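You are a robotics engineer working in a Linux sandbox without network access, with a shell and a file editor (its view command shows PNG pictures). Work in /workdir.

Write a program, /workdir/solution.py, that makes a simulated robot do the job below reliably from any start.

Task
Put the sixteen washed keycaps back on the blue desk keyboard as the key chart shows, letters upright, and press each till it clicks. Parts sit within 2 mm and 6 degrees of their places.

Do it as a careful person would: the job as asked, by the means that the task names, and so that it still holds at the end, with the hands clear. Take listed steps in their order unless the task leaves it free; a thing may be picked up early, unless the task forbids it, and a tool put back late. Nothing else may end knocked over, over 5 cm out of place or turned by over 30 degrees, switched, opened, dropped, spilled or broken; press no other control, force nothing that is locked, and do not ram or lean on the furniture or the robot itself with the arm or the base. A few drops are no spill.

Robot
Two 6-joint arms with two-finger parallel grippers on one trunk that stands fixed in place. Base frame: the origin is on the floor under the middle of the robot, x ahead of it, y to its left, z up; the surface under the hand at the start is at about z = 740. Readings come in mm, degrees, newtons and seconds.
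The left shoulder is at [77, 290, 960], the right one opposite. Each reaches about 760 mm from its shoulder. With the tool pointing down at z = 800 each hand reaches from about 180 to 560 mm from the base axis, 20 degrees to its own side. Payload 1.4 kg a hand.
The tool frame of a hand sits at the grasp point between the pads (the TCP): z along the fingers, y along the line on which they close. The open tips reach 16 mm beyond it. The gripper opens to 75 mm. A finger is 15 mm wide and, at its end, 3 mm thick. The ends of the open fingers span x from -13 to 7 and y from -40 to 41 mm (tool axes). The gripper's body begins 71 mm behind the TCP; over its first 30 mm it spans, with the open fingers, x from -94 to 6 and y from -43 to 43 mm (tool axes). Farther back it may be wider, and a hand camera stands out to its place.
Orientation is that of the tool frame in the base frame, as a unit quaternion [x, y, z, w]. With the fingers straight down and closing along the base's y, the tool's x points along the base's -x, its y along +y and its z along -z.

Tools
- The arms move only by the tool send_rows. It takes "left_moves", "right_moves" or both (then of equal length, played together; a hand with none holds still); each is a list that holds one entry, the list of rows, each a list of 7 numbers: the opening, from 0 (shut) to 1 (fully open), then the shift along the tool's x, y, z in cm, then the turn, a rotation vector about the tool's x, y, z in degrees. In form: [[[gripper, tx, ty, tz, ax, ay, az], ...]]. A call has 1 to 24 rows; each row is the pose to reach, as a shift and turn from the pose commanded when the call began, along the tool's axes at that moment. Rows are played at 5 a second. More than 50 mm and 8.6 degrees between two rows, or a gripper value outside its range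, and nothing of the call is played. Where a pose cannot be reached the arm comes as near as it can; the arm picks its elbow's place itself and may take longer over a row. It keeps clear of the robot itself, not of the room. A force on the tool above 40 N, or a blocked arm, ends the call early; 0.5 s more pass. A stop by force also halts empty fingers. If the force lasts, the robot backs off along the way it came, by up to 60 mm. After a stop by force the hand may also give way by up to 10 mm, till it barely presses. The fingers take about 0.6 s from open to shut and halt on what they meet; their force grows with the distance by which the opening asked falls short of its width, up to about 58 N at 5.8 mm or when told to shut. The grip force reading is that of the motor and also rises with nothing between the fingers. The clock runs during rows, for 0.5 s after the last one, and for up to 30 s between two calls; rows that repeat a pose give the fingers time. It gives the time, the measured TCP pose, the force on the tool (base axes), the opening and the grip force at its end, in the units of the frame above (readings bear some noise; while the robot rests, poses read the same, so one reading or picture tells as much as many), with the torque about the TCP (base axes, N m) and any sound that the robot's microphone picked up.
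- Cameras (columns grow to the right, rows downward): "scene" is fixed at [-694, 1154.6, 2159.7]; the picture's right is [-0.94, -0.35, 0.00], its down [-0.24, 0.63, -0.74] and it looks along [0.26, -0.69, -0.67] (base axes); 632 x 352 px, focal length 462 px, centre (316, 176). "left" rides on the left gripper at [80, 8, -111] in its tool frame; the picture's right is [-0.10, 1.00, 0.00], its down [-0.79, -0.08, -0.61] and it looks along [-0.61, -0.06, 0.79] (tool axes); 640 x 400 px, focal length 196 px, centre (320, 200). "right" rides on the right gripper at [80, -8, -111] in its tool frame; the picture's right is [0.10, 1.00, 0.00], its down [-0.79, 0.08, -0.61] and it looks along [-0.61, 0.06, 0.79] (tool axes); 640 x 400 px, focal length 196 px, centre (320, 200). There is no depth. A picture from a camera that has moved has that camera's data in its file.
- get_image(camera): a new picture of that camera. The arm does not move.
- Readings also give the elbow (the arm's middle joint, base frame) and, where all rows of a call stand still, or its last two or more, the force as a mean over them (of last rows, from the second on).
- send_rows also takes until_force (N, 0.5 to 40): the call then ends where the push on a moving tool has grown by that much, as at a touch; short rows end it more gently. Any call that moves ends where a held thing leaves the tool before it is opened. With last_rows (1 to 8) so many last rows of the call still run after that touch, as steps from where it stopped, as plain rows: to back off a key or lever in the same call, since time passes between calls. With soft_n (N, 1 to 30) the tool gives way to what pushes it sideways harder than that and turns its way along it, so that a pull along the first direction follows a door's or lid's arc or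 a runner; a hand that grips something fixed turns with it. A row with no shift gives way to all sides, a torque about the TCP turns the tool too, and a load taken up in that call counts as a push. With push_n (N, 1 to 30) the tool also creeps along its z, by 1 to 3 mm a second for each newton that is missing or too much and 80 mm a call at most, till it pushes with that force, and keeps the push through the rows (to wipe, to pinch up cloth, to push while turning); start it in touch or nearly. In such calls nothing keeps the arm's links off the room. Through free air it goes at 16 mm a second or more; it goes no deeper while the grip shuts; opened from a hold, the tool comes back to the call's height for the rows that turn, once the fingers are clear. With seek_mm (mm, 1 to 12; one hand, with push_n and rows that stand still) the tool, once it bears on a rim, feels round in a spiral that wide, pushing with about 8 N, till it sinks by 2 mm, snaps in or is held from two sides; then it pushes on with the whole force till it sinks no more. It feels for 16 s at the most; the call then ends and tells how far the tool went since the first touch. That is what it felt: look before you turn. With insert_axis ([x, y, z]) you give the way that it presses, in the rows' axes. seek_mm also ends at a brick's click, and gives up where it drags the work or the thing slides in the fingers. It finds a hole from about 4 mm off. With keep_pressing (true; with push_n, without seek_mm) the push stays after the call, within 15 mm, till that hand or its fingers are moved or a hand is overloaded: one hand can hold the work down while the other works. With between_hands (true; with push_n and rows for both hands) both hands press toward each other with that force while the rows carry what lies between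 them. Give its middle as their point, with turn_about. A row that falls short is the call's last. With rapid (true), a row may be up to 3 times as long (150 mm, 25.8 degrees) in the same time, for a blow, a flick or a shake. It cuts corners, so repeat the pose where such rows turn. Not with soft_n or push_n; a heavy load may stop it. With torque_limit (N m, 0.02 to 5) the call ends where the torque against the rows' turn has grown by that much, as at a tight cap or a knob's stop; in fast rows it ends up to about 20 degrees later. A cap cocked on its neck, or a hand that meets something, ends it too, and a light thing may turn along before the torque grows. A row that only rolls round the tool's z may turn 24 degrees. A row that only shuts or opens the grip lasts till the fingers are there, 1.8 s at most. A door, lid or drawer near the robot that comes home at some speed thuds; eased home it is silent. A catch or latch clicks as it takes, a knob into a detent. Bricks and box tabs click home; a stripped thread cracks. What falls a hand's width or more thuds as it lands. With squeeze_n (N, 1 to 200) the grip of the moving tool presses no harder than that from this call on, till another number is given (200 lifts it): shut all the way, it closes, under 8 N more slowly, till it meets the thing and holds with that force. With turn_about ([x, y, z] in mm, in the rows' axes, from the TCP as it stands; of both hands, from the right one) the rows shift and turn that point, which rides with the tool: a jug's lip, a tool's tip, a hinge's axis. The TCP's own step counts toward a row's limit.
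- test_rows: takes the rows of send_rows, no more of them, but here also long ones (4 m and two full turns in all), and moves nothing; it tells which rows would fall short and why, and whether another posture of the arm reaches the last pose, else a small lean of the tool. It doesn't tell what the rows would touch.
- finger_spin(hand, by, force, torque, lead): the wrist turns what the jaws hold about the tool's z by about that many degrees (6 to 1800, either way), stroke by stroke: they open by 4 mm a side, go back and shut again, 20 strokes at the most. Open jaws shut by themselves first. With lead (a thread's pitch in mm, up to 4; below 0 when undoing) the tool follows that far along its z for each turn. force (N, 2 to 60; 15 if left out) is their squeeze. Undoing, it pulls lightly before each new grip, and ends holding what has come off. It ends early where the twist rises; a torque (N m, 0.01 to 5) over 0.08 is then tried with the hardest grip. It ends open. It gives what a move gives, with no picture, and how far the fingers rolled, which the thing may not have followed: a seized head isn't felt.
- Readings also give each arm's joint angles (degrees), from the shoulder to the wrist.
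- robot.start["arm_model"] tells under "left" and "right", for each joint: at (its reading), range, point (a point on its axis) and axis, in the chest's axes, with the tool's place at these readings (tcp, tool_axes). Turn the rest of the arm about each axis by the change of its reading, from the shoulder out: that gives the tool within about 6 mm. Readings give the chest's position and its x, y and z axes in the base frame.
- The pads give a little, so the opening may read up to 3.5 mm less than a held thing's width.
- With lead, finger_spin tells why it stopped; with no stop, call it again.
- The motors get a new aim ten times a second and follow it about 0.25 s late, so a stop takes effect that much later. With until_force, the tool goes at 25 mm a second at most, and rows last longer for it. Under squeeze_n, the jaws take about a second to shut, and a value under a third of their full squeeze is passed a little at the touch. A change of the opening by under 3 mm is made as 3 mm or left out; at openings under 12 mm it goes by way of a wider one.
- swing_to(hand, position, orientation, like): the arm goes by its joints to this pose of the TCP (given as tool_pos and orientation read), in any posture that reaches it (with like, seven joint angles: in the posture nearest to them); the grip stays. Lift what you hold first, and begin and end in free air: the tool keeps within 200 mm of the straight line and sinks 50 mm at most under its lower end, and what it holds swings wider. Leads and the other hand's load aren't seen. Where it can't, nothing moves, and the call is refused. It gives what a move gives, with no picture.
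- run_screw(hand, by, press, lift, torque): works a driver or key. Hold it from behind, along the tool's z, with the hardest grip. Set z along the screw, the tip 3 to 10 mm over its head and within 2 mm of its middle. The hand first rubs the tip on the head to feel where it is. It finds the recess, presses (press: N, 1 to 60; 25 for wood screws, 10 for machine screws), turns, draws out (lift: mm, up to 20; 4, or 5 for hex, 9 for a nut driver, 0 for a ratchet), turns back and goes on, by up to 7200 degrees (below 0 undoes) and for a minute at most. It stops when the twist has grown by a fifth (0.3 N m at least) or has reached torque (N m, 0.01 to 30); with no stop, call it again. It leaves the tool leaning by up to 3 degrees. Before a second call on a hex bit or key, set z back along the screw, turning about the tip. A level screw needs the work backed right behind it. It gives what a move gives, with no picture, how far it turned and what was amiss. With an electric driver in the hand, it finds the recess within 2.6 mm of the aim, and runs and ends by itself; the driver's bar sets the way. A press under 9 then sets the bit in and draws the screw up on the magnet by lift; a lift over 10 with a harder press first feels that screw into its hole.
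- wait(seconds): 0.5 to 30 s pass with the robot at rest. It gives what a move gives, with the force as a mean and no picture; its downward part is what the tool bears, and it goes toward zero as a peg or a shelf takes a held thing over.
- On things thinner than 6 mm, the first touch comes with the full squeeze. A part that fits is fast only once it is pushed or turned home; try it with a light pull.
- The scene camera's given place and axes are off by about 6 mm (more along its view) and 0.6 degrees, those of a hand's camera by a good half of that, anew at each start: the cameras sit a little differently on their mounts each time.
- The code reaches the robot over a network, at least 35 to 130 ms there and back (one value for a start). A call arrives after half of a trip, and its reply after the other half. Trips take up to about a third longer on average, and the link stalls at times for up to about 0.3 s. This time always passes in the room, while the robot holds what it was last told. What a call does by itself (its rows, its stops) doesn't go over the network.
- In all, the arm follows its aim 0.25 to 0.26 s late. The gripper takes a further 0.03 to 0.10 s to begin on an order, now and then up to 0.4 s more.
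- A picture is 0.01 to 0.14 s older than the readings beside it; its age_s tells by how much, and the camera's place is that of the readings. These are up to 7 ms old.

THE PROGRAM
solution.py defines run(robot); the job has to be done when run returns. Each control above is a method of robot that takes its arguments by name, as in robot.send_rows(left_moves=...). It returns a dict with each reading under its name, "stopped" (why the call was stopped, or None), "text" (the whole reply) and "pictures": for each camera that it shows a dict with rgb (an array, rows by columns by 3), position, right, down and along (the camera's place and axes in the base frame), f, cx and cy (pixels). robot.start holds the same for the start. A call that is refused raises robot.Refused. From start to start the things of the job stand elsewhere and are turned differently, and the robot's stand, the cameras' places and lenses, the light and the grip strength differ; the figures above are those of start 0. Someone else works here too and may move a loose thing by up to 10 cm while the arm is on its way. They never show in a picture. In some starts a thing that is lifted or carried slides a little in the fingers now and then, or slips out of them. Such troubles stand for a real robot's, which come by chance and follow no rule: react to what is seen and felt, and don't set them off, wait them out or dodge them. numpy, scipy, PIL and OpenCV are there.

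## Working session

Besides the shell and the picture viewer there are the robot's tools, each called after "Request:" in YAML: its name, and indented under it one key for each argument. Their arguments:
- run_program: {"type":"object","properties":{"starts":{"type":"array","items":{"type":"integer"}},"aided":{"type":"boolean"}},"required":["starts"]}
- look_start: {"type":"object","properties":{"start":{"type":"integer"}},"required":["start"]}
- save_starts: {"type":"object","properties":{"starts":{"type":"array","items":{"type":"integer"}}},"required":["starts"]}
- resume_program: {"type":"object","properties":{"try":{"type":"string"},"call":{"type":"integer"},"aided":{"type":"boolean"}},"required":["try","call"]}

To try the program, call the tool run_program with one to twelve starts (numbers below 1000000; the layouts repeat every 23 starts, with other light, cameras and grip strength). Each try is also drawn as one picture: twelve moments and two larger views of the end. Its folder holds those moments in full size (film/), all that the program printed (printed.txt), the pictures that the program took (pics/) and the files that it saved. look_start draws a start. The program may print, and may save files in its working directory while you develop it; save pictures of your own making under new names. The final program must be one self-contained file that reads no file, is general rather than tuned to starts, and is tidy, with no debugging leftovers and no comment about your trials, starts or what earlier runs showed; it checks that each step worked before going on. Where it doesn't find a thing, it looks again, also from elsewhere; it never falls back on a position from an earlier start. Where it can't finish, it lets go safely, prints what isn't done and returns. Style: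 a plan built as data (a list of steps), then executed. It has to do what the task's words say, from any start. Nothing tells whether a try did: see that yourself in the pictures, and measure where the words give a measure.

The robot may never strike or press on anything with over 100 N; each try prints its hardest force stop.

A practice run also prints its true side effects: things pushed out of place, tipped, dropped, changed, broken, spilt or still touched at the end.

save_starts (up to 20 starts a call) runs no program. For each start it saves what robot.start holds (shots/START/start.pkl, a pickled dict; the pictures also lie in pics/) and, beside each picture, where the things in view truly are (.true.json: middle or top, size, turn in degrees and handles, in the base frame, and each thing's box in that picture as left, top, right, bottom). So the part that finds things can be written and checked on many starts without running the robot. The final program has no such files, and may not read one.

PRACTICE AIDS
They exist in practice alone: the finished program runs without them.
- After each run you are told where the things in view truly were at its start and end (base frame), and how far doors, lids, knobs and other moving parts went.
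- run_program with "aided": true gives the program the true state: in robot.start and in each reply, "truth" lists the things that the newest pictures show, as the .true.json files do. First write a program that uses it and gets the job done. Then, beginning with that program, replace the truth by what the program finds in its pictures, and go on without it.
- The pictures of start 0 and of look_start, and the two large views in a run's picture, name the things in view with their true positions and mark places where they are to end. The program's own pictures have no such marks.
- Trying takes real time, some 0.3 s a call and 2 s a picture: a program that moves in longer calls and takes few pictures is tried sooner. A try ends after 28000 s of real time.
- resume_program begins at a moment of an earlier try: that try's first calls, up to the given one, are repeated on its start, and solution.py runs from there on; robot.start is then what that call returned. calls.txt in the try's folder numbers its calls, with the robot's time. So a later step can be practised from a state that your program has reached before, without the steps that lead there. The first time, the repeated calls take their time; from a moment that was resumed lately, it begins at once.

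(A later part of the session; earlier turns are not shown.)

```bash
cd /workdir && cat src/p1_base.py src/p2_vision.py
```

```text
"""Put the sixteen washed keycaps back on the keyboard and press each till it clicks.

The hand cameras find the keyboard and read the loose caps. A Kalman filter learns from every
picture how far each arm truly lies from its readings. Each cap is gripped by two side faces,
carried low to its stem and pushed down till it clicks.

Units are mm, degrees and newtons; a pose is a 4 x 4 matrix. A hand's pose is that of its tip, the
middle of the fingers' ends. A cap's frame lies in its open base, x along the legend and z up.
"""
import base64
import contextlib
import copy
import itertools
import math
from collections import namedtuple

import cv2
import numpy as np
from scipy.ndimage import map_coordinates
from scipy.spatial.transform import Rotation
from scipy.special import ndtr

# ---------------------------------------------------------------- the keyboard and its caps

TABLE = 740.0
KEY_TOPS = 766.0
KEY_PITCH = 19.05
BOARD_HALF = (149.0, 54.0)
KEYS_HALF = (143, 48)
CAP_HEIGHT = 11.0
CAP_TAPER = 2.3
CAP_WALL = 1.3

CHART = (
    "Esc 1 2 3 4 5 6 7 8 9 0 - = Back:2",
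    "Tab:1.5 Q W E R T Y U I O P [ ] \\:1.5",
    "Caps:1.75 A S D F G H J K L ; ' Enter:2.25",
    "Shift:2.25 Z X C V B N M , . / RShift:2.75",
    "Ctrl:1.25 Fn:1.25 Alt:1.25 Space:6.25 RAlt:1.25 RFn:1.25 Menu:1.25 RCtrl:1.25",
)
WASHED = "Space Tab Back Enter W R Y P D G K C B M 3 7".split()

# All legends as they lie on the keyboard: a one-bit PNG of SHEET_SCALE pixels a millimetre.
SHEET_SCALE = 3
SHEET_PNG = """
@SHEET@
"""

Key = namedtuple("Key", "name x y half colour legend")


def read_chart():
    """Each key's place on the keyboard, half length, colour and legend."""
    png = np.frombuffer(base64.b64decode(SHEET_PNG), np.uint8)
    sheet = cv2.imdecode(png, cv2.IMREAD_GRAYSCALE).astype(np.float32) / 255
    sheet = cv2.GaussianBlur(sheet, (0, 0), 0.45 * SHEET_SCALE)
    keys = {}
    for row, line in enumerate(CHART):
        left = -7.5
        for word in line.split():
            name, _, units = word.partition(":")
            units = float(units or 1)
            x, y = (left + units / 2) * KEY_PITCH, (2 - row) * KEY_PITCH
            half = (units * KEY_PITCH - 1.05) / 2
            colour = "orange" if name in ("Esc", "Enter") else "cream" if units in (1, 6.25) else "grey"
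            size = (2 * round(SHEET_SCALE * min(half - 3.5, 12.5)) + 1, 11 * SHEET_SCALE)
            centre = ((sheet.shape[1] - 1) / 2 + x * SHEET_SCALE, (sheet.shape[0] - 1) / 2 - y * SHEET_SCALE)
            legend = None if name == "Space" else cv2.getRectSubPix(sheet, size, centre)
            keys[name] = Key(name, x, y, half, colour, legend)
            left += units
    return keys


KEYS = read_chart()


def is_bar(key):
    """Whether this is the space bar, which is blank and too long to be gripped by its ends."""
    return key.legend is None


class Trouble(Exception):
    """A step did not work."""


class CapGone(Trouble):
    """A cap does not show anywhere."""


class KeyboardGone(Trouble):
    """The keyboard does not show where it should."""


# ---------------------------------------------------------------- geometry

def nudge(v):
    """The pose of a shift v[:3] and a rotation vector v[3:]."""
    T = np.eye(4)
    T[:3, :3] = cv2.Rodrigues(np.radians(v[3:]))[0]
    T[:3, 3] = v[:3]
    return T


def shift(x=0.0, y=0.0, z=0.0):
    T = np.eye(4)
    T[:3, 3] = x, y, z
    return T


def turn(axis, angle):
    i, j = {"x": (1, 2), "y": (2, 0), "z": (0, 1)}[axis]
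    c, s = math.cos(math.radians(angle)), math.sin(math.radians(angle))
    T = np.eye(4)
    T[i, i], T[i, j], T[j, i], T[j, j] = c, -s, s, c
    return T


def level(x, y, z, yaw):
    return shift(x, y, z) @ turn("z", yaw)


def inverse(T):
    U = np.eye(4)
    U[:3, :3] = T[:3, :3].T
    U[:3, 3] = -T[:3, 3] @ T[:3, :3]
    return U


def apply(T, points):
    return np.asarray(points, float) @ T[:3, :3].T + T[:3, 3]


def between(A, B):
    """The shift and rotation vector that lead from pose A to pose B, in A's axes."""
    T = inverse(A) @ B
    return np.r_[T[:3, 3], np.degrees(cv2.Rodrigues(T[:3, :3])[0].ravel())]


def heading(T):
    return math.degrees(math.atan2(T[1, 0], T[0, 0]))


def length(v):
    return float(np.linalg.norm(v))


def first(option):
    return option[0]


def cheapest(options, count):
    """Of options that begin with their cost, so many of the cheapest that are possible at all."""
    return sorted((option for option in options if option[0] < math.inf), key=first)[:count]


def box(xs, ys, zs):
    return np.array(list(itertools.product(xs, ys, zs)), float)


def box_distance(points, T, half, radii=0.0):
    """The distance from the nearest of the points, or of balls round them, to a box with its middle at T."""
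    outside = np.abs(apply(inverse(T), points)) - half
    return float((np.linalg.norm(np.maximum(outside, 0), axis=1) + np.minimum(outside.max(1), 0) - radii).min())


def cap_corners(key, margin=0.0):
    """The four corners of the cap's base, then those of its top."""
    ring = np.array([(-1, -1), (1, -1), (1, 1), (-1, 1)])
    base = np.array([key.half, 9.0]) + margin
    return np.r_[np.c_[ring * base, np.zeros(4)], np.c_[ring * (base - CAP_TAPER), np.full(4, CAP_HEIGHT)]]


def jacobian(function, x, step):
    value = function(x)
    columns = [(function(x + d) - value) / d.sum() for d in np.eye(len(x)) * step]
    return value, np.array(columns).T


def robust_fit(residuals, spread, rounds=8):
    """The parameters, expected within `spread` of zero, that make the residuals small.

    The residuals are in units of their noise; large ones count less. Also gives their mean cost.
    """
    spread = np.asarray(spread, float)
    x = np.zeros(len(spread))
    for _ in range(rounds):
        r, J = jacobian(residuals, x, 0.03)
        weighted = J.T / (1 + (r / 2) ** 2)
        step = np.linalg.solve(weighted @ J + np.diag(spread ** -2), weighted @ r + x / spread ** 2)
        x -= step / max(1.0, np.abs(step[:3]).max() / 8)
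        if np.abs(step).max() < 0.03:
            break
    return x, float(np.log1p((residuals(x) / 2) ** 2).mean())


# ---------------------------------------------------------------- the arms' kinematics

SIDES = {"left": 1, "right": -1}
DOWN = turn("y", 180)
TCP_TO_TIP = shift(2, 0, 16)
WRIST_TO_TIP = shift(44, 0, 166.3) @ TCP_TO_TIP
SHOULDER = {side: np.array([60.0, 300.0 * sign, 960.0]) for side, sign in SIDES.items()}
SHOULDER_OFFSET, UPPER_ARM, FOREARM, WRIST = 20.0, 264.0, math.hypot(245, 60), 74.0
STRAIGHT_ELBOW = math.degrees(math.atan2(60, 245))
JOINT_LOW = np.array([-148, -88, STRAIGHT_ELBOW, -88, 2, -118])
JOINT_HIGH = np.array([173, 118, 175, 88, 178, 118])

# The boxes of the trunk, and the balls (x, y, z, radius) in the tip's frame that the arm keeps out of them.
TRUNK = [(shift(0, 0, 826), (160, 450, 33)), *((shift(*place[:2], 900), (58, 45, 120)) for place in SHOULDER.values())]
HAND_BALLS = np.array([(x, sign * y, z, radius) for sign in (1, -1) for x, y, z, radius in (
    (-8, 8, -8, 19), (-4, 29, -71, 14), (-46, 16, -66, 24), (-79, 20, -87, 27), (84, 2, -138, 17), (-43, 0, -199, 35))])


def link_angles(q):
    """Upper arm and forearm from straight up, the wrist from straight down, in radians."""
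    return math.radians(q[1]), math.radians(q[1] + q[2] - STRAIGHT_ELBOW), math.radians(q[1] + q[2] + q[3] - 180)


def forward(side, q):
    """The tip's pose at these six joint angles."""
    sign = SIDES[side]
    upper, fore, wrist = link_angles(q)
    out = SHOULDER_OFFSET + UPPER_ARM * math.sin(upper) + FOREARM * math.sin(fore) - WRIST * math.sin(wrist)
    up = UPPER_ARM * math.cos(upper) + FOREARM * math.cos(fore) - WRIST * math.cos(wrist)
    return (level(*SHOULDER[side], -sign * q[0]) @ shift(out, 0, up) @ turn("y", math.degrees(wrist))
            @ turn("x", sign * (q[4] - 90)) @ turn("z", sign * q[5]) @ DOWN @ WRIST_TO_TIP)


def backward(side, T):
    """The joint angles for this pose of the tip; out of reach, the elbow comes out straight."""
    sign = SIDES[side]
    x, y, z = T[:3, 3] - T[:3, :3] @ WRIST_TO_TIP[:3, 3] - SHOULDER[side]
    swing = math.degrees(math.atan2(y, x))
    M = turn("z", -swing) @ T @ DOWN
    wrist = math.atan2(M[0, 2], M[2, 2])
    out = math.hypot(x, y) - SHOULDER_OFFSET + WRIST * math.sin(wrist)
    up = z + WRIST * math.cos(wrist)
    cosine = (out ** 2 + up ** 2 - UPPER_ARM ** 2 - FOREARM ** 2) / (2 * UPPER_ARM * FOREARM)
    bend = math.acos(max(-1.0, min(1.0, cosine)))
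    upper = math.degrees(math.atan2(out, up) - math.atan2(FOREARM * math.sin(bend), UPPER_ARM + FOREARM * math.cos(bend)))
    elbow = math.degrees(bend) + STRAIGHT_ELBOW
    return np.array([-sign * swing, upper, elbow, math.degrees(wrist) + 180 - upper - elbow,
                     90 - sign * math.degrees(math.asin(max(-1.0, min(1.0, M[1, 2])))),
                     sign * math.degrees(math.atan2(M[1, 0], M[1, 1]))])


def joint_room(q):
    """Degrees to the nearest limit of a joint."""
    return float(min((q - JOINT_LOW).min(), (JOINT_HIGH - q).min()))


def trunk_room(side, q):
    """How far the hand is from the robot's own body at these joint angles, as the arm itself reckons."""
    centres = apply(forward(side, q), HAND_BALLS[:, :3])
    return min(box_distance(centres, *block, HAND_BALLS[:, 3]) for block in TRUNK)


# ---------------------------------------------------------------- where arms and things truly are

class Estimate:
    """A Kalman filter over both arms' errors and the places of the keyboard and the caps.

    An arm's errors are its joints' offsets, their sag, a shift of its base, a shift of its hand, and
    a remainder that holds only near the present posture. A thing has x, y and a turn about z.
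    """

    ARM_SPREAD = np.array([2, 2, 2, 2, 2, 2] + [1, 1, 1] + [6, 6, 6, 0.2, 0.2, 0.2]
                          + [1, 1, 1, 0.4, 0.4, 0.4] + [0.8, 0.8, 0.8, 0.15, 0.15, 0.15])
    REMAINDER = slice(21, 27)

    def __init__(self):
        sizes = dict.fromkeys(SIDES, len(self.ARM_SPREAD)) | dict.fromkeys(["keyboard", *WASHED], 3)
        ends = np.cumsum(list(sizes.values()))
        self.index = {name: np.arange(end - size, end) for (name, size), end in zip(sizes.items(), ends)}
        self.x = np.zeros(ends[-1])
        self.P = np.diag(np.r_[self.ARM_SPREAD, self.ARM_SPREAD, np.ones(3 + 3 * len(WASHED))] ** 2)
        self.placed = {}
        self.fallen = set()
        self.posture = {}

    @staticmethod
    def joint_errors(q, errors):
        upper, fore, wrist = map(math.sin, link_angles(q))
        return errors[:6] + np.r_[0, errors[6:9] * (upper + fore - 1.2, fore - 0.8, -2 * wrist), 0, 0]

    def tip(self, side, q, errors=None):
        """Where the tip truly is at these joint readings."""
        e = self.x[self.index[side]] if errors is None else errors
        return nudge(e[9:15]) @ forward(side, q + self.joint_errors(q, e)) @ nudge(e[15:21] + e[self.REMAINDER])

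    def joints(self, side, T):
        """The joint readings at which the tip truly is at this pose."""
        e = self.x[self.index[side]]
        q = backward(side, inverse(nudge(e[9:15])) @ T @ inverse(nudge(e[15:21] + e[self.REMAINDER])))
        return q - self.joint_errors(q - e[:6], e)

    def pose(self, name, offset=None):
        x, y, yaw = self.x[self.index[name]] if offset is None else offset
        T = turn("z", yaw) @ self.placed[name]
        T[:3, 3] = self.placed[name][:3, 3] + (x, y, 0)
        return T

    def put(self, name, T, spread=30.0):
        """Forget where the thing was; it is now at about this pose."""
        i = self.index[name]
        self.placed[name] = T
        self.x[i] = self.P[i, :] = self.P[:, i] = 0
        self.loosen(name, spread)

    def lose(self, name, T):
        """The thing has fallen from about this pose."""
        self.put(name, shift(*T[:2, 3], TABLE))
        self.fallen.add(name)

    def loosen(self, name, spread):
        i = self.index[name]
        self.P[i, i] += np.array([1, 1, 0.25]) * spread ** 2

    def moved(self, side, q):
        """The remainder of an arm's error fades as its posture changes."""
        keep = 0.98 * math.exp(-length(q - self.posture.get(side, q)) / 40)
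        i = self.index[side][self.REMAINDER]
        self.x[i] *= keep
        self.P[i, :] *= keep
        self.P[:, i] *= keep
        self.P[i, i] += (1 - keep ** 2) * self.ARM_SPREAD[self.REMAINDER] ** 2
        self.posture[side] = q

    def update(self, index, residuals, gate=math.inf):
        """Take in residuals, in units of their noise, unless they surprise by more than `gate`."""
        before = x = self.x[index]
        for _ in range(4):
            r, J = jacobian(residuals, x, 0.01)
            innovation = J @ (x - before) - r
            cross = self.P[:, index] @ J.T
            S = J @ cross[index] + np.eye(len(r))
            weights = np.linalg.solve(S, innovation)
            x = before + cross[index] @ weights
        if (x - before) @ J.T @ weights > gate:
            return False
        self.x += cross @ weights
        self.P -= cross @ np.linalg.solve(S, cross.T)
        self.P = (self.P + self.P.T) / 2
        return True

    def feel(self, side, q, point, height):
        """Take in that this point of the hand is at this height."""
        self.update(self.index[side], lambda e: (apply(self.tip(side, q, e), [point])[:, 2] - height) / 0.6, gate=30)

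    def see(self, picture, name, rough, points, pixels, noise):
        """Take in that these points of a thing show at these pixels.

        If that cannot be where the thing was, it has been moved to about the pose `rough`.
        """
        def residuals(x):
            camera = self.tip(picture.side, picture.q, x[:-3]) @ picture.mount
            return (picture.project(inverse(camera) @ self.pose(name, x[-3:]), points) - pixels).ravel() / noise

        index = np.r_[self.index[picture.side], self.index[name]]
        if name in self.placed:
            change = between(self.pose(name), rough)
            if length(change[:3]) < 70 and length(change[3:]) < 20 and self.update(index, residuals, gate=30):
                return True
        kept = self.x.copy(), self.P.copy(), dict(self.placed)
        self.put(name, rough)
        if self.update(index, residuals, gate=60):
            return True
        self.x, self.P, self.placed = kept
        return False


# ---------------------------------------------------------------- pictures

# A finger's end and a generous hull of the whole finger, in the tip's axes with y from its pad.
FINGER_END = np.array([(5, 0, 0), (5, 2.6, 0), (-6, 0, 0), (-6, 2.6, 0),
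                       (5, 0, -20), (5, 6.3, -20), (-20, 0, -20), (-20, 6.3, -20)], float)
FINGER_HULL = np.r_[FINGER_END, box((5, -70), (0, 32), (-75,))]
GRIPPER_IN_PICTURE = np.array([(220, 272), (440, 255), (448, 345), (410, 400), (245, 400), (220, 350)])
CAP_FACES = ((4, 5, 6, 7), (0, 1, 5, 4), (1, 2, 6, 5), (2, 3, 7, 6), (3, 0, 4, 7), (3, 2, 1, 0))


def cover(corners, pixels, blur):
< truncated lines 383-439 >
...(T, (0, 0, 0)).round().astype(int)
        return 0 <= u < mask.shape[1] and 0 <= v < mask.shape[0] and mask[v, u] and self.sharpness(T) >= sharpness

    def finger(self, shape, sign, mount=None):
        points = (shape + (0, self.opening / 2, 0)) * (1, sign, 1)
        return self.project(inverse(self.mount if mount is None else mount), points)

    def outline(self, T, corners):
        """A mask of the convex hull of these corners."""
        mask = np.zeros(self.grey.shape, np.uint8)
        if apply(T, corners)[:, 2].max() > 20:
            hull = cv2.convexHull(np.clip(self.project(T, corners) * 8, -1e6, 1e6).round().astype(np.int32))
            cv2.fillConvexPoly(mask, hull, 1, shift=3)
        return mask

    def open_view(self, margin=2):
        """A mask of the pixels that the hand and its load do not hide."""
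        hand = np.zeros(self.grey.shape, np.uint8)
        if self.load:
            hand = grow(self.outline(inverse(self.mount) @ self.load.pose, cap_corners(self.load.key, 2)), 4)
        cv2.fillConvexPoly(hand, GRIPPER_IN_PICTURE, 1)
        for shape, sign in itertools.product((FINGER_END, FINGER_HULL[4:]), (1, -1)):
            cv2.fillConvexPoly(hand, cv2.convexHull(self.finger(shape, sign).round().astype(np.int32)), 1)
        hand[[0, -1], :] = hand[:, [0, -1]] = 1
        return 1 - grow(hand, margin)


def grow(mask, pixels):
    return cv2.dilate(mask, cv2.getStructuringElement(cv2.MORPH_ELLIPSE, (2 * pixels + 1,) * 2))


def pixels_of(mask):
    v, u = np.nonzero(mask)
    return np.c_[u, v]


def patches(mask):
    """A mask for each connected part of this mask that is neither a speck nor huge."""
    count, labels, stats, _ = cv2.connectedComponentsWithStats(mask.astype(np.uint8))
    return [(labels == i).astype(np.uint8) for i in range(1, count) if 12 < stats[i, cv2.CC_STAT_AREA] < 9000]


def split(patch):
    """The parts of a patch that hang together only by necks, as touching caps do."""
    depth = cv2.distanceTransform(patch, cv2.DIST_L2, 5)
    for share in np.arange(0.2, 0.9, 0.08):
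        cores = patches(depth > share * depth.max())
        if len(cores) > 1:
            nearest = np.argmin([cv2.distanceTransform(1 - core, cv2.DIST_L2, 5) for core in cores], 0)
            return [patch & (nearest == i) for i in range(len(cores))]
    return []


def fit_mount(pictures):
    """The camera's pose at the tip, from the fingers' outlines against the table, or None."""
    around = box(range(-12, 13), range(-8, 15), (0,))[:, :2].astype(int)

    def colourfulness(picture):
        """An image that is nil on the grey fingers."""
        red, cyan = picture.rgb[..., 0], picture.rgb[..., 1:].mean(2)
        return cyan - red * np.median(cyan[330:390, 290:350]) / np.median(red[330:390, 290:350])

    def window(picture, sign, mount):
        pixels = around + picture.finger(FINGER_END, sign, mount)[:2].mean(0).round().astype(int)
        values = images[picture][pixels[:, 1], pixels[:, 0]]
        return picture, sign, pixels, values / max(np.percentile(values, 70), 5.0)

    def rough_misfit(picture, sign, pixels, values, mount):
        return np.abs(values - 1 + cover(picture.finger(FINGER_END, sign, mount), pixels, 1.4)).clip(0, 1).sum()

    def misfit(picture, sign, pixels, values, mount, blur):
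        finger = cover(picture.finger(FINGER_END, sign, mount), pixels, blur)
        layers = np.c_[finger, (1 - finger)[:, None] * np.c_[np.ones(len(pixels)), pixels - pixels.mean(0)]]
        return (values - layers @ np.linalg.lstsq(layers, values, rcond=None)[0]) / 0.05

    images = {picture: colourfulness(picture) for picture in pictures}
    fingers = list(itertools.product(pictures, (1, -1)))
    mounts = [shift(*x) @ pictures[0].mount for x in box(range(-12, 13, 2), range(-10, 11, 2), (0,))]
    mount = min(mounts, key=lambda mount: sum(rough_misfit(*window(*finger, mount), mount) for finger in fingers))
    for blur, worst in ((2.5, math.inf), (1.4, 0.3), (1.4, 0.25)):
        windows = [window(*finger, mount) for finger in fingers]
        x, _ = robust_fit(lambda x: np.concatenate([misfit(*w, shift(*x) @ mount, blur) for w in windows]), [5] * 3)
        mount = shift(*x) @ mount
        fingers = [w[:2] for w in windows if np.log1p((misfit(*w, mount, 1.4) / 2) ** 2).mean() < worst]
        places = [sign * picture.opening / 2 for picture, sign in fingers]
        if len(places) < 4 or np.ptp(places) < 55:
            return None
    return mount


# ---------------------------------------------------------------- seeing the keyboard

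KEYS_MAP = np.dstack(np.meshgrid(*(np.linspace(-half, half, 2 * half * SHEET_SCALE + 1) for half in KEYS_HALF))) * (1, -1)


def keyboard_guesses(picture, camera, missing):
    """Poses at which a rough drawing of the keyboard matches the picture, best first."""
    scale, half = 0.25, (480, 480)
    drawing = np.zeros((141, 329), np.float32)
    drawing[16:125, 15:314] = 0.15
    for key in KEYS.values():
        if key.name not in missing:
            u, v = round(164 + key.x), round(70 - key.y)
            drawing[v - 8:v + 9, u - int(key.half) + 1:u + int(key.half)] = 0.4 if key.colour == "grey" else 1.0
    drawing = cv2.resize(cv2.GaussianBlur(drawing, (0, 0), 4), None, fx=scale, fy=scale, interpolation=cv2.INTER_AREA)
    warmth = cv2.GaussianBlur(picture.warmth * picture.open_view(), (0, 0), 1.5) / picture.table_level
    found = []
    for yaw in range(0, 360, 4):
        frame = level(400, 0, KEY_TOPS, yaw)
        view = picture.rectify(warmth, inverse(camera) @ frame, half, scale)
        noise = np.float32(np.indices(view.shape).sum(0) % 2 * 0.1)  # keeps blank regions from matching
        _, score, _, (u, v) = cv2.minMaxLoc(cv2.matchTemplate(view + noise, drawing, cv2.TM_CCOEFF_NORMED))
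        x, y = (np.array([u, v]) + (np.array(drawing.shape) - view.shape)[::-1] / 2) / scale
        found.append((score, frame @ shift(x, -y)))
    guesses = []
    for score, T in sorted(found, key=lambda f: -f[0]):
        if score > 0.45 and all(length(between(T, other)) > 25 for other in guesses):
            guesses.append(T)
    return guesses[:4]


def detail(image):
    """An image at the sheet's scale without its slow changes of light, and without its rim."""
    return (image - cv2.GaussianBlur(image, (0, 0), 1.5 * SHEET_SCALE, borderType=cv2.BORDER_REPLICATE))[2:-2, 2:-2]


def find_legend(picture, top, key, reach):
    """How well the key's legend matches within `reach` of the middle of the frame `top`, and where."""
    half = np.array(key.legend.shape[::-1]) // 2 / SHEET_SCALE + reach
    view = picture.rectify(picture.grey, top, half, SHEET_SCALE)
    legend = -key.legend if key.colour == "cream" else key.legend
    in_shade = detail(np.log(np.maximum(view, 0) + 8)), detail(legend)
    scores = max((cv2.matchTemplate(*pair, cv2.TM_CCOEFF_NORMED) for pair in ((view, legend), in_shade)), key=np.max)
    _, best, _, (u, v) = cv2.minMaxLoc(scores)
    if not (0 < u < scores.shape[1] - 1 and 0 < v < scores.shape[0] - 1):
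        return 0.0, np.zeros(2)

    def peak(a, b, c):
        return (a - c) / min(2 * (a - 2 * b + c), -1e-6)

    x = u + peak(*scores[v, u - 1:u + 2]) - (scores.shape[1] - 1) / 2
    y = v + peak(*scores[v - 1:v + 2, u]) - (scores.shape[0] - 1) / 2
    return best, np.array([x, -y]) / SHEET_SCALE


def locate_keyboard(picture, T, missing, reach):
    """Match the keys' legends near the keyboard's pose T in the camera's frame.

    Gives the keys' middles and their pixels, or None.
    """
    visible = picture.open_view(8)
    for reach, slack in ((reach, 0.25 * reach), (3.5, 0.8), (2.0, 0.5)):
        points, found, tried = [], [], 0
        for key in KEYS.values():
            top = T @ shift(key.x, key.y)
            if is_bar(key) or key.name in missing or not picture.shows(top, visible, 0.55):
                continue
            score, offset = find_legend(picture, top, key, reach)
            tried += 1
            if score > 0.7:
                points.append((key.x, key.y, 0))
                found.append((key.x + offset[0], key.y + offset[1], 0))
        if len(points) < 3:
            return None
        points, found = np.array(points), np.array(found)
        model = cv2.estimateAffine2D if len(points) > 7 else cv2.estimateAffinePartial2D
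        agree = model(points[:, :2].copy(), found[:, :2].copy(), ransacReprojThreshold=slack)[1].ravel() > 0
        if agree.sum() < max(3, 0.3 * len(points)):
            return None
        points, pixels = points[agree], picture.project(T, found[agree])
        x, _ = robust_fit(lambda x: (picture.project(T @ nudge(x), points) - pixels).ravel() / 0.25, [20] * 3 + [3] * 3)
        T = T @ nudge(x)
    good = np.linalg.norm(picture.project(T, points) - pixels, axis=1) < 0.6
    return (points[good], pixels[good]) if good.sum() >= max(3, 0.65 * tried) else None


def keyboard_misfit(picture, T, missing):
    """The squared difference between the keys, at pose T in the camera's frame, and a drawing of them.

    Gives two maps of the keys at the sheet's scale: that difference, and how well each place shows.
    """
    eye, view = inverse(T)[:3, 3], picture.rectify(picture.rgb[..., 1], T, KEYS_HALF, SHEET_SCALE)
    labels, ink = np.zeros(view.shape, np.uint8), np.zeros_like(view)
    for key in sorted(KEYS.values(), key=lambda key: -length(eye[:2] - (key.x, key.y))):
        if key.name in missing:
            continue
        corners = cap_corners(key) + (key.x, key.y, -CAP_HEIGHT)
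        on_tops = eye + (corners - eye) * eye[2] / (eye[2] - corners[:, 2:])
        uv = np.rint((on_tops[:, :2] * (1, -1) + KEYS_HALF) * SHEET_SCALE).astype(np.int32)
        for label, face in enumerate(CAP_FACES, {"cream": 1, "grey": 7, "orange": 13}[key.colour]):
            if faces_eye(corners, face, eye):
                cv2.fillConvexPoly(labels, uv[list(face)], label)
        if not is_bar(key):
            (h, w), (u, v) = key.legend.shape, np.rint(uv[4:].mean(0)).astype(int)
            ink[v - h // 2:v + h // 2 + 1, u - w // 2:u + w // 2 + 1] = key.legend
    seen = picture.rectify(picture.open_view(6), T, KEYS_HALF, SHEET_SCALE) > 0
    seen &= (np.linalg.norm(KEYS_MAP - eye[:2], axis=2) < 0.8 * eye[2]) & (np.abs(KEYS_MAP[..., 1]) < 44)
    drawing = np.zeros_like(view)
    for label in np.unique(labels[seen & (ink < 0.1)]):
        drawing[labels == label] = np.median(view[seen & (ink < 0.1) & (labels == label)])

    def blur(image, mm):
        return cv2.GaussianBlur(np.float32(image * seen), (0, 0), mm * SHEET_SCALE)

    cream = max(drawing.max(), 1.0)
    drawing = blur(drawing + ink * (np.where(labels < 7, 0.2, 1.0) * cream - drawing), 0.7)
    light = (blur(view, 12) + 1) / (blur(drawing, 12) + 1)
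    return blur((blur(view / light - drawing, 0.8) / cream) ** 2, 5), blur(1, 5)


def worst_patch(misfits, key):
    """Where the keyboard's misfits show something of this cap's size: x, y and its turn, or None."""
    misfit, seen = np.sum(misfits, 0)
    misfit = np.sqrt(misfit / (seen + 0.3))
    if misfit.max() < 0.15:
        return None
    place = KEYS_MAP[np.unravel_index(misfit.argmax(), misfit.shape)]
    for _ in range(3):
        points = KEYS_MAP[(misfit > 0.65 * misfit.max()) & (np.linalg.norm(KEYS_MAP - place, axis=2) < key.half + 12)]
        place = points.mean(0)
    along = np.linalg.eigh(np.cov(points.T))[1][:, 1]
    return *place, math.degrees(math.atan2(along[1], along[0])) * (key.half > 10)


# ---------------------------------------------------------------- seeing the caps

def face_layers(picture, T, corners, pixels, inside=False):
    """What share of each pixel the faces of a cap's shape have, as seen from without or from within."""
    eye, uv = inverse(T)[:3, 3], picture.project(T, corners)
    faces = np.zeros((len(pixels), len(CAP_FACES)))
    for i, face in enumerate(CAP_FACES):
        if faces_eye(corners, face, eye) != inside:
            faces[:, i] = cover(uv[list(face)], pixels, 0.9)
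    return faces * (cover(uv[:4] if inside else uv, pixels, 0.9) / np.maximum(faces.sum(1), 1e-9))[:, None]


def cap_layers(picture, key, T, pixels, legend):
    """What share of each pixel the faces of a cap, its print and the background have."""
    faces, ink = face_layers(picture, T, cap_corners(key, 0.1), pixels), np.zeros(len(pixels))
    background, eye_height = 1 - faces.sum(1), inverse(T)[2, 3]
    if eye_height < 0:
        hollow = face_layers(picture, T, cap_corners(key, -CAP_WALL), pixels, inside=True)
        faces += hollow
        faces[:, -1] -= hollow.sum(1)
    elif eye_height > CAP_HEIGHT and not is_bar(key):
        x, y = picture.on_plane(T @ shift(z=CAP_HEIGHT), pixels).T
        if legend:
            h, w = key.legend.shape
            ink = map_coordinates(key.legend, [(h - 1) / 2 - y * SHEET_SCALE, (w - 1) / 2 + x * SHEET_SCALE], order=1)
        else:
            ink = ndtr(key.half - 5.5 - np.abs(x)) * ndtr(3.5 - np.abs(y))
    return np.c_[faces, ink, background]


def fit_cap(picture, key, T, mask, freedom, legend=True, rounds=8):
    """Fit a cap's shape to the masked pixels, from its pose T in the camera's frame: cost and pose.

    Each row of `freedom` is a shift and turn in the cap's axes by which it may well differ from T.
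    """
    pixels = pixels_of(mask)
    if len(pixels) < 20:
        return math.inf, T
    values = picture.warmth[pixels[:, 1], pixels[:, 0]].astype(float)
    brightest = max(np.percentile(values, 90), 10.0)
    values /= brightest
    usual = np.array([1, 0.6, 0.6, 0.6, 0.6, 0.6, 0, 0])
    trust = np.diag([0.5, 2, 2, 2, 2, 2, 0.1, 300])
    noise = math.hypot(0.06, 2.5 / brightest)
    spread = np.linalg.norm(freedom, axis=1)
    ways = np.asarray(freedom) / spread[:, None]

    def residuals(x):
        layers = cap_layers(picture, key, T @ nudge(x @ ways), pixels, legend)
        shades = np.linalg.solve(layers.T @ layers + trust, layers.T @ values + trust @ usual)
        return (values - layers @ shades) / noise

    x, cost = robust_fit(residuals, spread, rounds)
    return cost, T @ nudge(x @ ways)


def read_cap(picture, T, keys):
    """Which of these keys an upright cap is and how it is turned: (score, key, pose), best first."""
    readings = []
    for key in keys:
        for yaw in range(0, 360, 90 if key.half < 10 else 180):
            pose = T @ turn("z", yaw)
            readings.append((find_legend(picture, pose @ shift(z=CAP_HEIGHT), key, 1.3)[0], key, pose))
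    return sorted(readings, key=lambda r: -r[0])


def hollowness(picture, key, T):
    """By what share the middle of a cap's base is darker than its rim."""
    def warmth(inset):
        corners = cap_corners(key, -inset)[:4]
        ring = np.linspace(corners, np.roll(corners, 1, 0), 8).reshape(-1, 3)
        return map_coordinates(picture.warmth, picture.project(T, ring).T[::-1], order=1)

    return 1 - np.median(warmth(4.5)) / max(np.percentile(warmth(0.8), 35), 1.0)
```

```bash
cd /workdir && sed -n 8,75p src/p2_vision.py; cat src/p3_scene.py
```

```text
GRIPPER_IN_PICTURE = np.array([(220, 272), (440, 255), (448, 345), (410, 400), (245, 400), (220, 350)])
CAP_FACES = ((4, 5, 6, 7), (0, 1, 5, 4), (1, 2, 6, 5), (2, 3, 7, 6), (3, 0, 4, 7), (3, 2, 1, 0))


def cover(corners, pixels, blur):
    """How much of each pixel the convex hull of the corners covers."""
    a = corners[cv2.convexHull(corners.astype(np.float32), returnPoints=False)[:, 0]]
    edges = np.roll(a, -1, 0) - a
    normals = np.c_[-edges[:, 1], edges[:, 0]] / np.maximum(np.linalg.norm(edges, axis=1), 1e-9)[:, None]
    return ndtr((pixels @ normals.T - (a * normals).sum(1)) / blur).prod(1)


def faces_eye(corners, face, eye):
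    a, b, c = corners[list(face[:3])]
    return np.cross(b - a, c - b) @ (eye - a) > 0


class Picture:
    """A hand camera's picture with the posture, the opening and the load at which it was taken."""

    def __init__(self, data, side, q, opening, mount, load=None):
        self.side, self.q, self.opening, self.mount, self.load = side, q, opening, mount, load
        self.f, self.centre = data["f"], np.array([data["cx"], data["cy"]]) - 0.5
        self.rgb = np.asarray(data["rgb"], np.float32)
        self.grey = cv2.cvtColor(self.rgb, cv2.COLOR_RGB2GRAY)
        red, cyan = self.rgb[..., 0], self.rgb[..., 1:].mean(2)
        table = (red < 0.7 * cyan) & (cyan > 25)
        table_red = np.median(red[table] / cyan[table]) if table.any() else 0.45
        self.table_level = float(np.median(cyan[table])) if table.any() else 70.0
        self.warmth = red - np.float32(table_red) * cyan  # nil on the table, in light or shade
        self.warm = (cv2.GaussianBlur(self.warmth, (0, 0), 0.8) > 0.17 * self.table_level).astype(np.uint8)

    def project(self, T, points):
        """The pixels of points given in a frame whose pose in the camera's frame is T."""
        p = apply(T, points)
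        return p[..., :2] / np.maximum(p[..., 2:], 1.0) * self.f + self.centre

    def homography(self, T):
        """From x, y in the frame T to pixels."""
        K = np.array([[self.f, 0, self.centre[0]], [0, self.f, self.centre[1]], [0, 0, 1]])
        return K @ T[:3, [0, 1, 3]]

    def on_plane(self, T, pixels):
        """Where pixels lie in the x, y plane of the frame T."""
        p = np.c_[pixels, np.ones(len(pixels))] @ np.linalg.inv(self.homography(T)).T
        return p[:, :2] / np.maximum(p[:, 2:], 1e-6)

    def rectify(self, image, T, half, scale):
        """The x, y plane of the frame T as seen from above, to `half` from its origin."""
        w, h = (2 * round(extent * scale) + 1 for extent in half)
        grid = np.array([[1, 0, (1 - w) / 2], [0, -1, (h - 1) / 2], [0, 0, scale]])
        return cv2.warpPerspective(image, self.homography(T) @ grid, (w, h),
                                   flags=cv2.INTER_CUBIC | cv2.WARP_INVERSE_MAP)

    def sharpness(self, T):
        """Pixels a millimetre at the origin of T, in the direction in which there are fewest."""
        p = self.project(T, [(0, 0, 0), (1, 0, 0), (0, 1, 0)])
        return np.linalg.svd(p[1:] - p[0], compute_uv=False)[1] if T[2, 3] > 20 else 0.0

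    def shows(self, T, mask, sharpness):
        """Whether the origin of T lies within the mask and is at least this sharp."""
        u, v = self.project(T, (0, 0, 0)).round().astype(int)
        return 0 <= u < mask.shape[1] and 0 <= v < mask.shape[0] and mask[v, u] and self.sharpness(T) >= sharpness

    def finger(self, shape, sign, mount=None):
        points = (shape + (0, self.opening / 2, 0)) * (1, sign, 1)
        return self.project(inverse(self.mount if mount is None else mount), points)


# ---------------------------------------------------------------- what the pictures have shown

WORK_AREA = ((140, 740), (-500, 500))
MAP_FRAME, MAP_HALF, MAP_SCALE = shift(440, 0, TABLE), (400, 600), 0.2
BOARD_BOX = box((-BOARD_HALF[0], BOARD_HALF[0]), (-BOARD_HALF[1], BOARD_HALF[1]), (TABLE - KEY_TOPS, -8))
KEYS_BOX = box((-141, 141), (-46, 46), (0,))
SIDE_TILT = 90 + math.degrees(math.atan2(CAP_TAPER, CAP_HEIGHT))
RESTS = (np.eye(4), turn("x", 180), turn("x", SIDE_TILT), turn("y", SIDE_TILT))  # on its base, top, side or end

Blob = namedtuple("Blob", "place size mask")


def on_table(key, T):
    """The same pose, raised or lowered till the cap touches the table."""
    return shift(z=TABLE - apply(T, cap_corners(key))[:, 2].min()) @ T


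def middle(T):
    """The middle of a cap with this pose."""
    return apply(T, (0, 0, CAP_HEIGHT / 2))


def tilt(T):
    return math.degrees(math.acos(max(-1.0, min(1.0, T[2, 2]))))


def upright(T):
    return tilt(T) < 30


class Scene:
    """The keyboard, the caps that lie on the table, bare table, and spots where something unread lies."""

    def __init__(self):
        self.estimate = Estimate()
        self.has_keyboard = False
        self.seated = set()
        self.on_stem = set()  # caps that were last seen on their stems, clicked or not
        self.doubted = set()  # caps that had clicked, till one of them was heard to pop loose
        self.lying = set()
        self.unread = []
        self.shoved = np.zeros(2)  # how far the hands have pushed the keyboard
        self.bare = np.zeros([2 * round(half * MAP_SCALE) + 1 for half in MAP_HALF[::-1]], bool)

    def pose(self, name):
        return self.estimate.pose(name)

    def place(self, name):
        """Where the cap is, or was last."""
        return middle(self.pose(name))[:2]

    def solid(self, name):
        """A box round the keyboard or a cap: the pose of its middle and its half sizes."""
        if name == "keyboard":
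            return self.pose(name) @ shift(z=(TABLE - KEY_TOPS) / 2), np.array([*BOARD_HALF, (KEY_TOPS - TABLE) / 2])
        return self.pose(name) @ shift(z=CAP_HEIGHT / 2), np.array([KEYS[name].half, 9, CAP_HEIGHT / 2])

    def standing(self):
        """The caps that surely stand upright on the table; a blank one that has fallen may only seem to."""
        return {name for name in self.lying if upright(self.pose(name))
                and not (is_bar(KEYS[name]) and name in self.estimate.fallen)}

    def astray(self):
        """The caps that were seen once, but are neither on their stems nor known to stand upright."""
        accounted = self.seated | self.on_stem | self.standing()
        return [name for name in WASHED if name in self.estimate.placed and name not in accounted]

    def slot(self, key):
        """The cap's pose when it is home."""
        return self.pose("keyboard") @ shift(key.x, key.y, -CAP_HEIGHT)

    def note_pop(self, place):
        """A cap has popped loose while a tip was at this place."""
        near = {name for name in self.seated
                if box_distance([place], self.slot(KEYS[name]), (KEYS[name].half, 9, 60)) < 22} or set(self.seated)
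        self.doubted |= near
        self.seated -= near
        self.on_stem -= near
        for name in near:
            self.estimate.put(name, self.slot(KEYS[name]))

    def note_click(self, name):
        """This cap has clicked; if it is the one that had popped loose, the others are still home."""
        self.seated.add(name)
        if name in self.doubted:
            self.seated |= self.doubted
            self.doubted = set()

    def camera(self, picture):
        return self.estimate.tip(picture.side, picture.q) @ picture.mount

    def in_camera(self, picture, T):
        return inverse(self.camera(picture)) @ T

    def is_bare(self, points):
        """Whether the table under each point has been seen bare."""
        x, y = (np.asarray(points)[..., :2] - MAP_FRAME[:2, 3]).T * MAP_SCALE
        rows, columns = self.bare.shape
        return self.bare[np.clip(np.rint(rows // 2 - y), 0, rows - 1).astype(int),
                         np.clip(np.rint(columns // 2 + x), 0, columns - 1).astype(int)]

    def see_keyboard(self, picture, search=True):
        """Fix the keyboard from its legends; with `search`, wherever in the picture it may be."""
        missing = set(WASHED) - self.seated

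        def guesses():
            if self.has_keyboard:
                yield self.pose("keyboard"), False
            if search:
                yield from ((T, True) for T in keyboard_guesses(picture, self.camera(picture), missing))

        for T, anew in guesses():
            match = locate_keyboard(picture, self.in_camera(picture, T), missing, 12 if anew else 8)
            if match and (not anew or len(match[0]) >= 10) and self.estimate.see(picture, "keyboard", T, *match, 0.3):
                self.has_keyboard = True
                return True
        return False

    def see_stems(self, picture):
        """Note which caps show on their stems, in a picture in which the keyboard has been fixed."""
        visible = picture.open_view(10)
        for key in (KEYS[name] for name in WASHED if name not in self.lying):
            top = self.in_camera(picture, self.slot(key) @ shift(z=CAP_HEIGHT))
            if not picture.shows(top, visible, 0.8):
                continue
            if is_bar(key):
                bar, row = (picture.rectify(picture.grey, top @ shift(y=y), (30, 4), 1) for y in (0, KEY_PITCH))
                score = np.percentile(bar, 25) / max(np.percentile(row, 85), 1.0)
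            else:
                score = find_legend(picture, top, key, 3)[0]
            if score > 0.72:
                self.on_stem.add(key.name)
            elif score < 0.5:
                self.on_stem.discard(key.name)

    def table_view(self, picture):
        """A mask of the pixels that neither the hand nor the keyboard hides."""
        board = picture.outline(self.in_camera(picture, self.pose("keyboard")), np.r_[BOARD_BOX, KEYS_BOX])
        return picture.open_view() & 1 - grow(board, 2)

    def map_table(self, picture):
        """Note where the picture shows the table bare, and where it shows something on it."""
        frame = self.in_camera(picture, MAP_FRAME)
        view, warm = self.table_view(picture), grow(picture.warm, 1)
        y, x = np.indices(self.bare.shape) / MAP_SCALE
        near = np.hypot(x - MAP_HALF[0] - inverse(frame)[0, 3], MAP_HALF[1] - y - inverse(frame)[1, 3])
        seen = (picture.rectify(view, frame, MAP_HALF, MAP_SCALE) > 0) & (near < 1.3 * inverse(frame)[2, 3])
        self.bare[seen] = picture.rectify(warm, frame, MAP_HALF, MAP_SCALE)[seen] == 0

    def blob(self, picture, patch, view):
        """A patch that is not of the table's colour as a blob, or None if it cannot be a cap."""
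        plane = self.in_camera(picture, shift(z=TABLE + CAP_HEIGHT / 2))
        place, sides, _ = cv2.minAreaRect(picture.on_plane(plane, pixels_of(patch)).astype(np.float32))
        if 9 < min(sides) < 70 and max(sides) < 190 and all(a < p < b for p, (a, b) in zip(place, WORK_AREA)):
            return Blob(np.array(place), max(sides), grow(patch, 4) & view & 1 - grow(picture.warm & view & 1 - patch, 1))
        return None

    def fit_resting(self, picture, key, T, mask, legend=True, rounds=8):
        """Fit a cap that keeps the same face on the table: cost and pose, both poses in the camera."""
        up = self.camera(picture)[2, :3] @ T[:3, :3]
        freedom = [(3, 0, 0, 0, 0, 0), (0, 3, 0, 0, 0, 0), (0, 0, 3, 0, 0, 0), (0, 0, 0, *(20 * up))]
        return fit_cap(picture, key, T, mask, freedom, legend and up[2] > 0.9, rounds)

    def fit_blob(self, picture, blob, key, rest, turns):
        """Fit the cap, tilted as `rest` and turned by about one of `turns`, to the blob."""
        def start(yaw):
            T = on_table(key, turn("z", yaw) @ rest)
            return self.in_camera(picture, shift(*(blob.place - middle(T)[:2])) @ T)

        starts = [self.fit_resting(picture, key, start(yaw), blob.mask, False, 0) for yaw in turns]
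        return self.fit_resting(picture, key, min(starts, key=lambda fit: fit[0])[1], blob.mask, False)

    def read_blob(self, picture, blob):
        """The upright cap that this blob is and its pose in the camera, or None."""
        fits = []
        for half in {KEYS[name].half for name in WASHED}:
            keys = [KEYS[name] for name in WASHED if KEYS[name].half == half]
            if -4 < blob.size - 2 * half < 16:
                turns = range(0, 90, 15) if half < 10 else range(0, 180, 10 if half < 30 else 4)
                fits.append((*self.fit_blob(picture, blob, keys[0], np.eye(4), turns), keys))
        for cost, T, keys in sorted(fits, key=lambda f: f[0]):
            if cost > 0.5:
                break
            if is_bar(keys[0]):
                return keys[0], T
            (best, key, T), (second, _, _) = read_cap(picture, T, keys)[:2]
            if best > 0.75 and 1 - second > 1.5 * (1 - best):
                return key, T
        return None

    def read_fallen(self, picture, blob):
        """The stray cap that this blob is if it lies on its top or a side, and its pose in the camera, or None."""
        def distance(name):
            return length(self.place(name) - blob.place)

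        if picture.load or any(distance(name) < 15 for name in self.standing()):
            return None
        strays = [name for name in self.astray() if distance(name) < (30 if name in self.lying else 220)]
        for key in {KEYS[name].half: KEYS[name] for name in sorted(strays, key=distance, reverse=True)}.values():
            if -6 < blob.size - 2 * key.half < 16:
                turns = range(0, 360, 15 if key.half < 30 else 5)
                standing, on_top, *on_side = (self.fit_blob(picture, blob, key, rest, turns) for rest in RESTS)
                if on_top[0] < 0.55 and hollowness(picture, key, on_top[1]) > (-0.2 if is_bar(key) else 0.08):
                    return key, on_top[1]
                cost, T = min(on_side, key=first)
                if cost < min(0.5, 0.85 * standing[0], 0.85 * on_top[0]):
                    return key, T
        return None

    def see_cap(self, picture, key, T, mask):
        """Fix a cap on the table, given its rough pose in the camera."""
        cost, T = self.fit_resting(picture, key, T, mask)
        if cost > 0.6:
            return False
        seen = self.camera(picture) @ T
        if key.name in self.lying and (is_bar(key) or not upright(seen)):
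            alike = [turn("z", yaw) for yaw in range(0, 360, 90 if key.half < 10 else 180)]
            same = min(alike, key=lambda U: length(between(self.pose(key.name), seen @ U)[3:]))
            T, seen = T @ same, seen @ same
        points = cap_corners(key)[:4] * 0.4 + (0, 0, CAP_HEIGHT / 2)
        if not self.estimate.see(picture, key.name, on_table(key, seen), points, picture.project(T, points), 0.5):
            return False
        self.lying = {name for name in self.lying if length(self.place(name) - self.place(key.name)) > 9} | {key.name}
        return True

    def see_blob(self, picture, blob):
        """Read a blob and fix the cap that it is; give its name, or None."""
        reading = self.read_blob(picture, blob)
        if reading is None or is_bar(reading[0]):
            reading = self.read_fallen(picture, blob) or reading
        if reading and reading[0].name not in self.seated and self.see_cap(picture, *reading, blob.mask):
            return reading[0].name
        return None

    def see_table(self, picture):
        """Read the caps that show well enough, and note the other blobs; give the names that were read."""
        self.map_table(picture)
        view, read = self.table_view(picture), set()
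        waiting = patches(picture.warm & view)
        while waiting:
            patch = waiting.pop()
            blob = self.blob(picture, patch, view)
            if blob is None:
                continue
            legible = picture.sharpness(self.in_camera(picture, shift(*blob.place, TABLE + CAP_HEIGHT))) > 0.72
            if legible and (name := self.see_blob(picture, blob)):
                read.add(name)
            elif legible and (parts := split(patch)):
                waiting += parts
            elif all(length(blob.place - spot) > 20 for spot in self.unread):
                self.unread.append(blob.place)
        around = box((-5, 0, 5), (-5, 0, 5), (0,))[:, :2]
        self.lying = {name for name in self.lying if not self.is_bare(self.place(name) + around).all()}
        self.unread = [spot for spot in self.unread if not self.is_bare(spot + around).all()
                       and all(length(spot - self.place(name)) > 20 for name in self.lying)]
        self.on_stem -= read
        return read

    def track_cap(self, picture, key):
        """Fix a cap that should still be within a few millimetres of its known place."""
        T = self.in_camera(picture, self.pose(key.name))
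        view, warm = self.table_view(picture), picture.warm
        near = picture.outline(T, cap_corners(key, 4))
        _, labels = cv2.connectedComponents(warm & view)
        counts = np.bincount(labels[(near & warm & view) > 0], minlength=1)
        mask = (labels == counts.argmax()).astype(np.uint8) & warm
        mask = grow(mask, 4) & grow(near, 6) & view & (1 - grow(warm - mask, 1))
        return counts.max() > 40 and self.see_cap(picture, key, T, mask)
```

```bash
cd /workdir && cat src/p4_arm.py
```

```text
# ---------------------------------------------------------------- moving an arm

FULL_OPENING = 75.0
STIFFNESS = np.array([80, 80, 80, 15, 10, 10])  # N m a radian
DITHER = np.array([0.45, 1.0, -0.75, 0.65, 0.7, 0.65])  # about each joint's play under friction
USUAL_DROOP = np.array([0.0, 0.0, -1.5])

Load = namedtuple("Load", "key grasp pose opening")  # pose: the cap's, in the tip's frame


def pose_from(rotation, position):
    T = np.eye(4)
    T[:3, :3], T[:3, 3] = rotation.as_matrix(), position
    return T


def pushing(side, q, force):
    """The joint angles to command for an arm that is held at q to push with this force (x, y, z)."""
    _, J = jacobian(lambda angles: forward(side, angles)[:3, 3], q, 0.01)
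    return q + force @ J * math.degrees(1) ** 2 / 1000 / STIFFNESS


def skirt_trunk(side, q):
    """These joint angles, or, in free air near the trunk, others that take the hand out far enough to pass it."""
    for _ in range(12):
        T = forward(side, q)
        if T[2, 3] > KEY_TOPS + 20 and trunk_room(side, q) < 15:
            q = backward(side, shift(x=8) @ T)
    return q


class Arm:
    """One arm with its gripper and camera."""

    def __init__(self, robot, side, estimate):
        self.robot, self.side, self.estimate = robot, side, estimate
        self.command = self.read(robot.start)
        self.asked_opening = self.opening
        self.command_known = True
        self.droop = USUAL_DROOP
        self.load = None
        self.clicked = False
        self.pops = []  # where the tip was when a cap was heard to pop loose
        self.parked = False
        data = robot.start["pictures"][side]
        axes = Rotation.from_matrix(np.array([data["right"], data["down"], data["along"]]).T)
        self.mount = inverse(self.command) @ pose_from(axes, data["position"])

    def read(self, reply):
        tcp = pose_from(Rotation.from_quat(reply[f"{self.side}_orientation"]), reply[f"{self.side}_tool_pos"])
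        self.q = backward(self.side, tcp @ TCP_TO_TIP)
        self.opening, self.joint_readings = reply[f"{self.side}_opening"], reply[f"{self.side}_joint angles"]
        self.estimate.moved(self.side, self.q)
        return tcp @ TCP_TO_TIP

    def tip(self):
        return self.estimate.tip(self.side, self.q)

    def look(self):
        data = self.robot.get_image(camera=self.side)["pictures"][self.side]
        return Picture(data, self.side, self.q, self.opening, self.mount, self.load)

    def rows(self, postures):
        """The rows that lead from the commanded pose through these joint angles."""
        start = self.command @ inverse(TCP_TO_TIP)
        steps = (between(start, forward(self.side, q) @ inverse(TCP_TO_TIP)) for q in postures)
        grip = min(self.asked_opening / FULL_OPENING, 1.0)
        return {f"{self.side}_moves": [[[grip, *map(float, v[:3] / 10), *map(float, v[3:])] for v in steps]]}

    def play(self, postures, **options):
        """Pass through these joint angles, with rows between those that lie far apart."""
        path, last = [], backward(self.side, self.command)
        for q in postures:
            step = between(forward(self.side, last), forward(self.side, q))
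            count = math.ceil(max(length(step[:3]) / 42, length(step[3:]) / 7.5, np.abs(q - last).max() / 12, 1))
            path += [last + (q - last) * (i + 1) / count for i in range(count)]
            last = q
        self.parked = False
        try:
            reply = self.robot.send_rows(**self.rows(path[:24]), **options)
        except self.robot.Refused as refusal:
            raise Trouble(f"a move was refused: {refusal}") from refusal
        if "pop" in reply["text"]:
            self.pops.append(self.tip()[:3, 3])
        measured, text, end = self.read(reply), reply["text"], forward(self.side, path[:24][-1])
        self.clicked |= "snap" in text or "click" in text
        stopped = reply["stopped"] or "is now the measured one" in text
        self.command = measured if stopped else end
        self.command_known &= not (stopped or "out of reach" in text)
        if self.load and ("left the tool" in text or self.opening < 8):
            self.estimate.lose(self.load.key.name, self.tip() @ self.load.pose)
            self.load = None
            raise Trouble("it slipped from the fingers")
        if stopped or ("out of reach" in text and length(between(measured, end)[:3]) > 50):
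            raise Trouble(reply["stopped"] or "the arm could not go there")
        if path[24:]:
            self.play(path[24:], **options)

    def anchor(self):
        """In free air, command the present pose anew: after a stop, the pose commanded is not known well."""
        tcp = forward(self.side, self.q) @ inverse(TCP_TO_TIP)
        with contextlib.suppress(self.robot.Refused):
            self.read(self.robot.swing_to(hand=self.side, position=tcp[:3, 3].tolist(), like=list(self.joint_readings),
                                          orientation=Rotation.from_matrix(tcp[:3, :3]).as_quat().tolist()))
            self.command, self.command_known, self.droop = tcp @ TCP_TO_TIP, True, USUAL_DROOP

    def set_opening(self, opening, **options):
        self.asked_opening = opening
        self.play([backward(self.side, self.command)] * 3, **options)

    def shut(self, squeeze):
        """Shut the fingers and give them time to come to rest."""
        self.set_opening(0, squeeze_n=squeeze)
        self.set_opening(0)

    def aim(self, T):
        """The joint angles to command for the tip to come to this pose."""
        return np.clip(self.estimate.joints(self.side, shift(*-self.droop) @ T), JOINT_LOW + 2, JOINT_HIGH - 1)

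    def aimed(self, q):
        """The pose to which the tip comes when these joint angles are commanded."""
        return shift(*self.droop) @ self.estimate.tip(self.side, q)

    def route(self, T, height, step=40.0):
        """Joint angles that lead up to `height`, over, and down to the pose T."""
        def raised(pose):
            return shift(z=max(0.0, height - pose[2, 3])) @ pose

        def straight(A, B):
            count = math.ceil(length(B[:3, 3] - A[:3, 3]) / step)
            return [self.aim(shift(*(A[:3, 3] - B[:3, 3]) * (1 - (i + 1) / count)) @ B) for i in range(count)]

        start = self.aimed(backward(self.side, self.command))
        begin, end = self.aim(raised(start)), self.aim(raised(T))
        span = between(raised(start), raised(T))
        count = math.ceil(max(length(span[:3]) / step, np.abs(end - begin).max() / 7, 1))
        over = []
        for i in range(1, count + 1):
            q = begin + (end - begin) * i / count
            pose = self.aimed(q)
            wanted = raised(start)[2, 3] + (raised(T)[2, 3] - raised(start)[2, 3]) * i / count
            levelled = self.aim(shift(z=wanted - pose[2, 3]) @ pose)
            over.append(levelled if joint_room(levelled) > 3 else q)
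        *way, goal = straight(start, raised(start)) + over + straight(raised(T), T)
        return [*(skirt_trunk(self.side, q) for q in way), goal]

    def travel(self, T, height=0.0, step=40.0):
        if not self.command_known and self.tip()[2, 3] > KEY_TOPS + 12:
            self.anchor()
        self.play(self.route(T, height, step))

    def rise(self, height, step=10.0):
        """Straight up to this height, if the tip is below it."""
        if self.tip()[2, 3] < height - 3:
            self.travel(shift(z=height - self.tip()[2, 3]) @ self.tip(), step=step)

    def shake(self, q, amplitude=1.9, **options):
        """Command these joint angles with a fading dither, so that friction does not hold the joints back."""
        swings = [q + DITHER * (-1) ** i * a for i, a in enumerate(np.linspace(amplitude, 0.4, 12))]
        self.play([q, *swings, q], **options)

    def settle(self, T, tolerance, tries, point=(0, 0, 0)):
        """Bring a point of the hand to where it is at pose T, within this tolerance (level, vertical)."""
        for _ in range(tries):
            self.shake(self.aim(T))
            miss = apply(self.tip(), point) - apply(T, point)
            gain = np.interp(self.q[2], (50, 70), (0.25, 0.7 if length(miss) > 3 else 0.35))  # a straight arm scatters
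            self.droop = np.clip(self.droop + gain * miss, -10, 10)
            if length(miss[:2]) < tolerance[0] and abs(miss[2]) < tolerance[1]:
                return True
        return False

    def slide(self, way):
        """Move level by this much in short steps, against whatever the fingers take along."""
        start = self.tip()
        for share in np.linspace(0.2, 1, 5):
            self.settle(shift(*way * share) @ start, (5, 2), 1)

    def push(self, T, force, **options):
        """Push with this force (x, y, z) on what holds the tip at pose T."""
        self.shake(pushing(self.side, self.aim(T), force), 1.3, **options)

    def shove(self, way):
        """Move level by this much against a heavy thing, with a force that grows till it slides."""
        start, ahead = self.tip(), np.r_[way, 0] / length(way)
        force, gone = 3.5, 0.0
        for _ in range(20):
            self.push(shift(*ahead * (gone + 4)) @ start, force * (ahead - (0, 0, 0.25)))
            before, gone = gone, (self.tip() - start)[:3, 3] @ ahead
            force += 1.0 * (gone < before + 3)
            if gone > length(way) - 3 or force > 15:
                break
        self.shake(self.aim(shift(*ahead * (gone - 8)) @ start), 1.2)
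```

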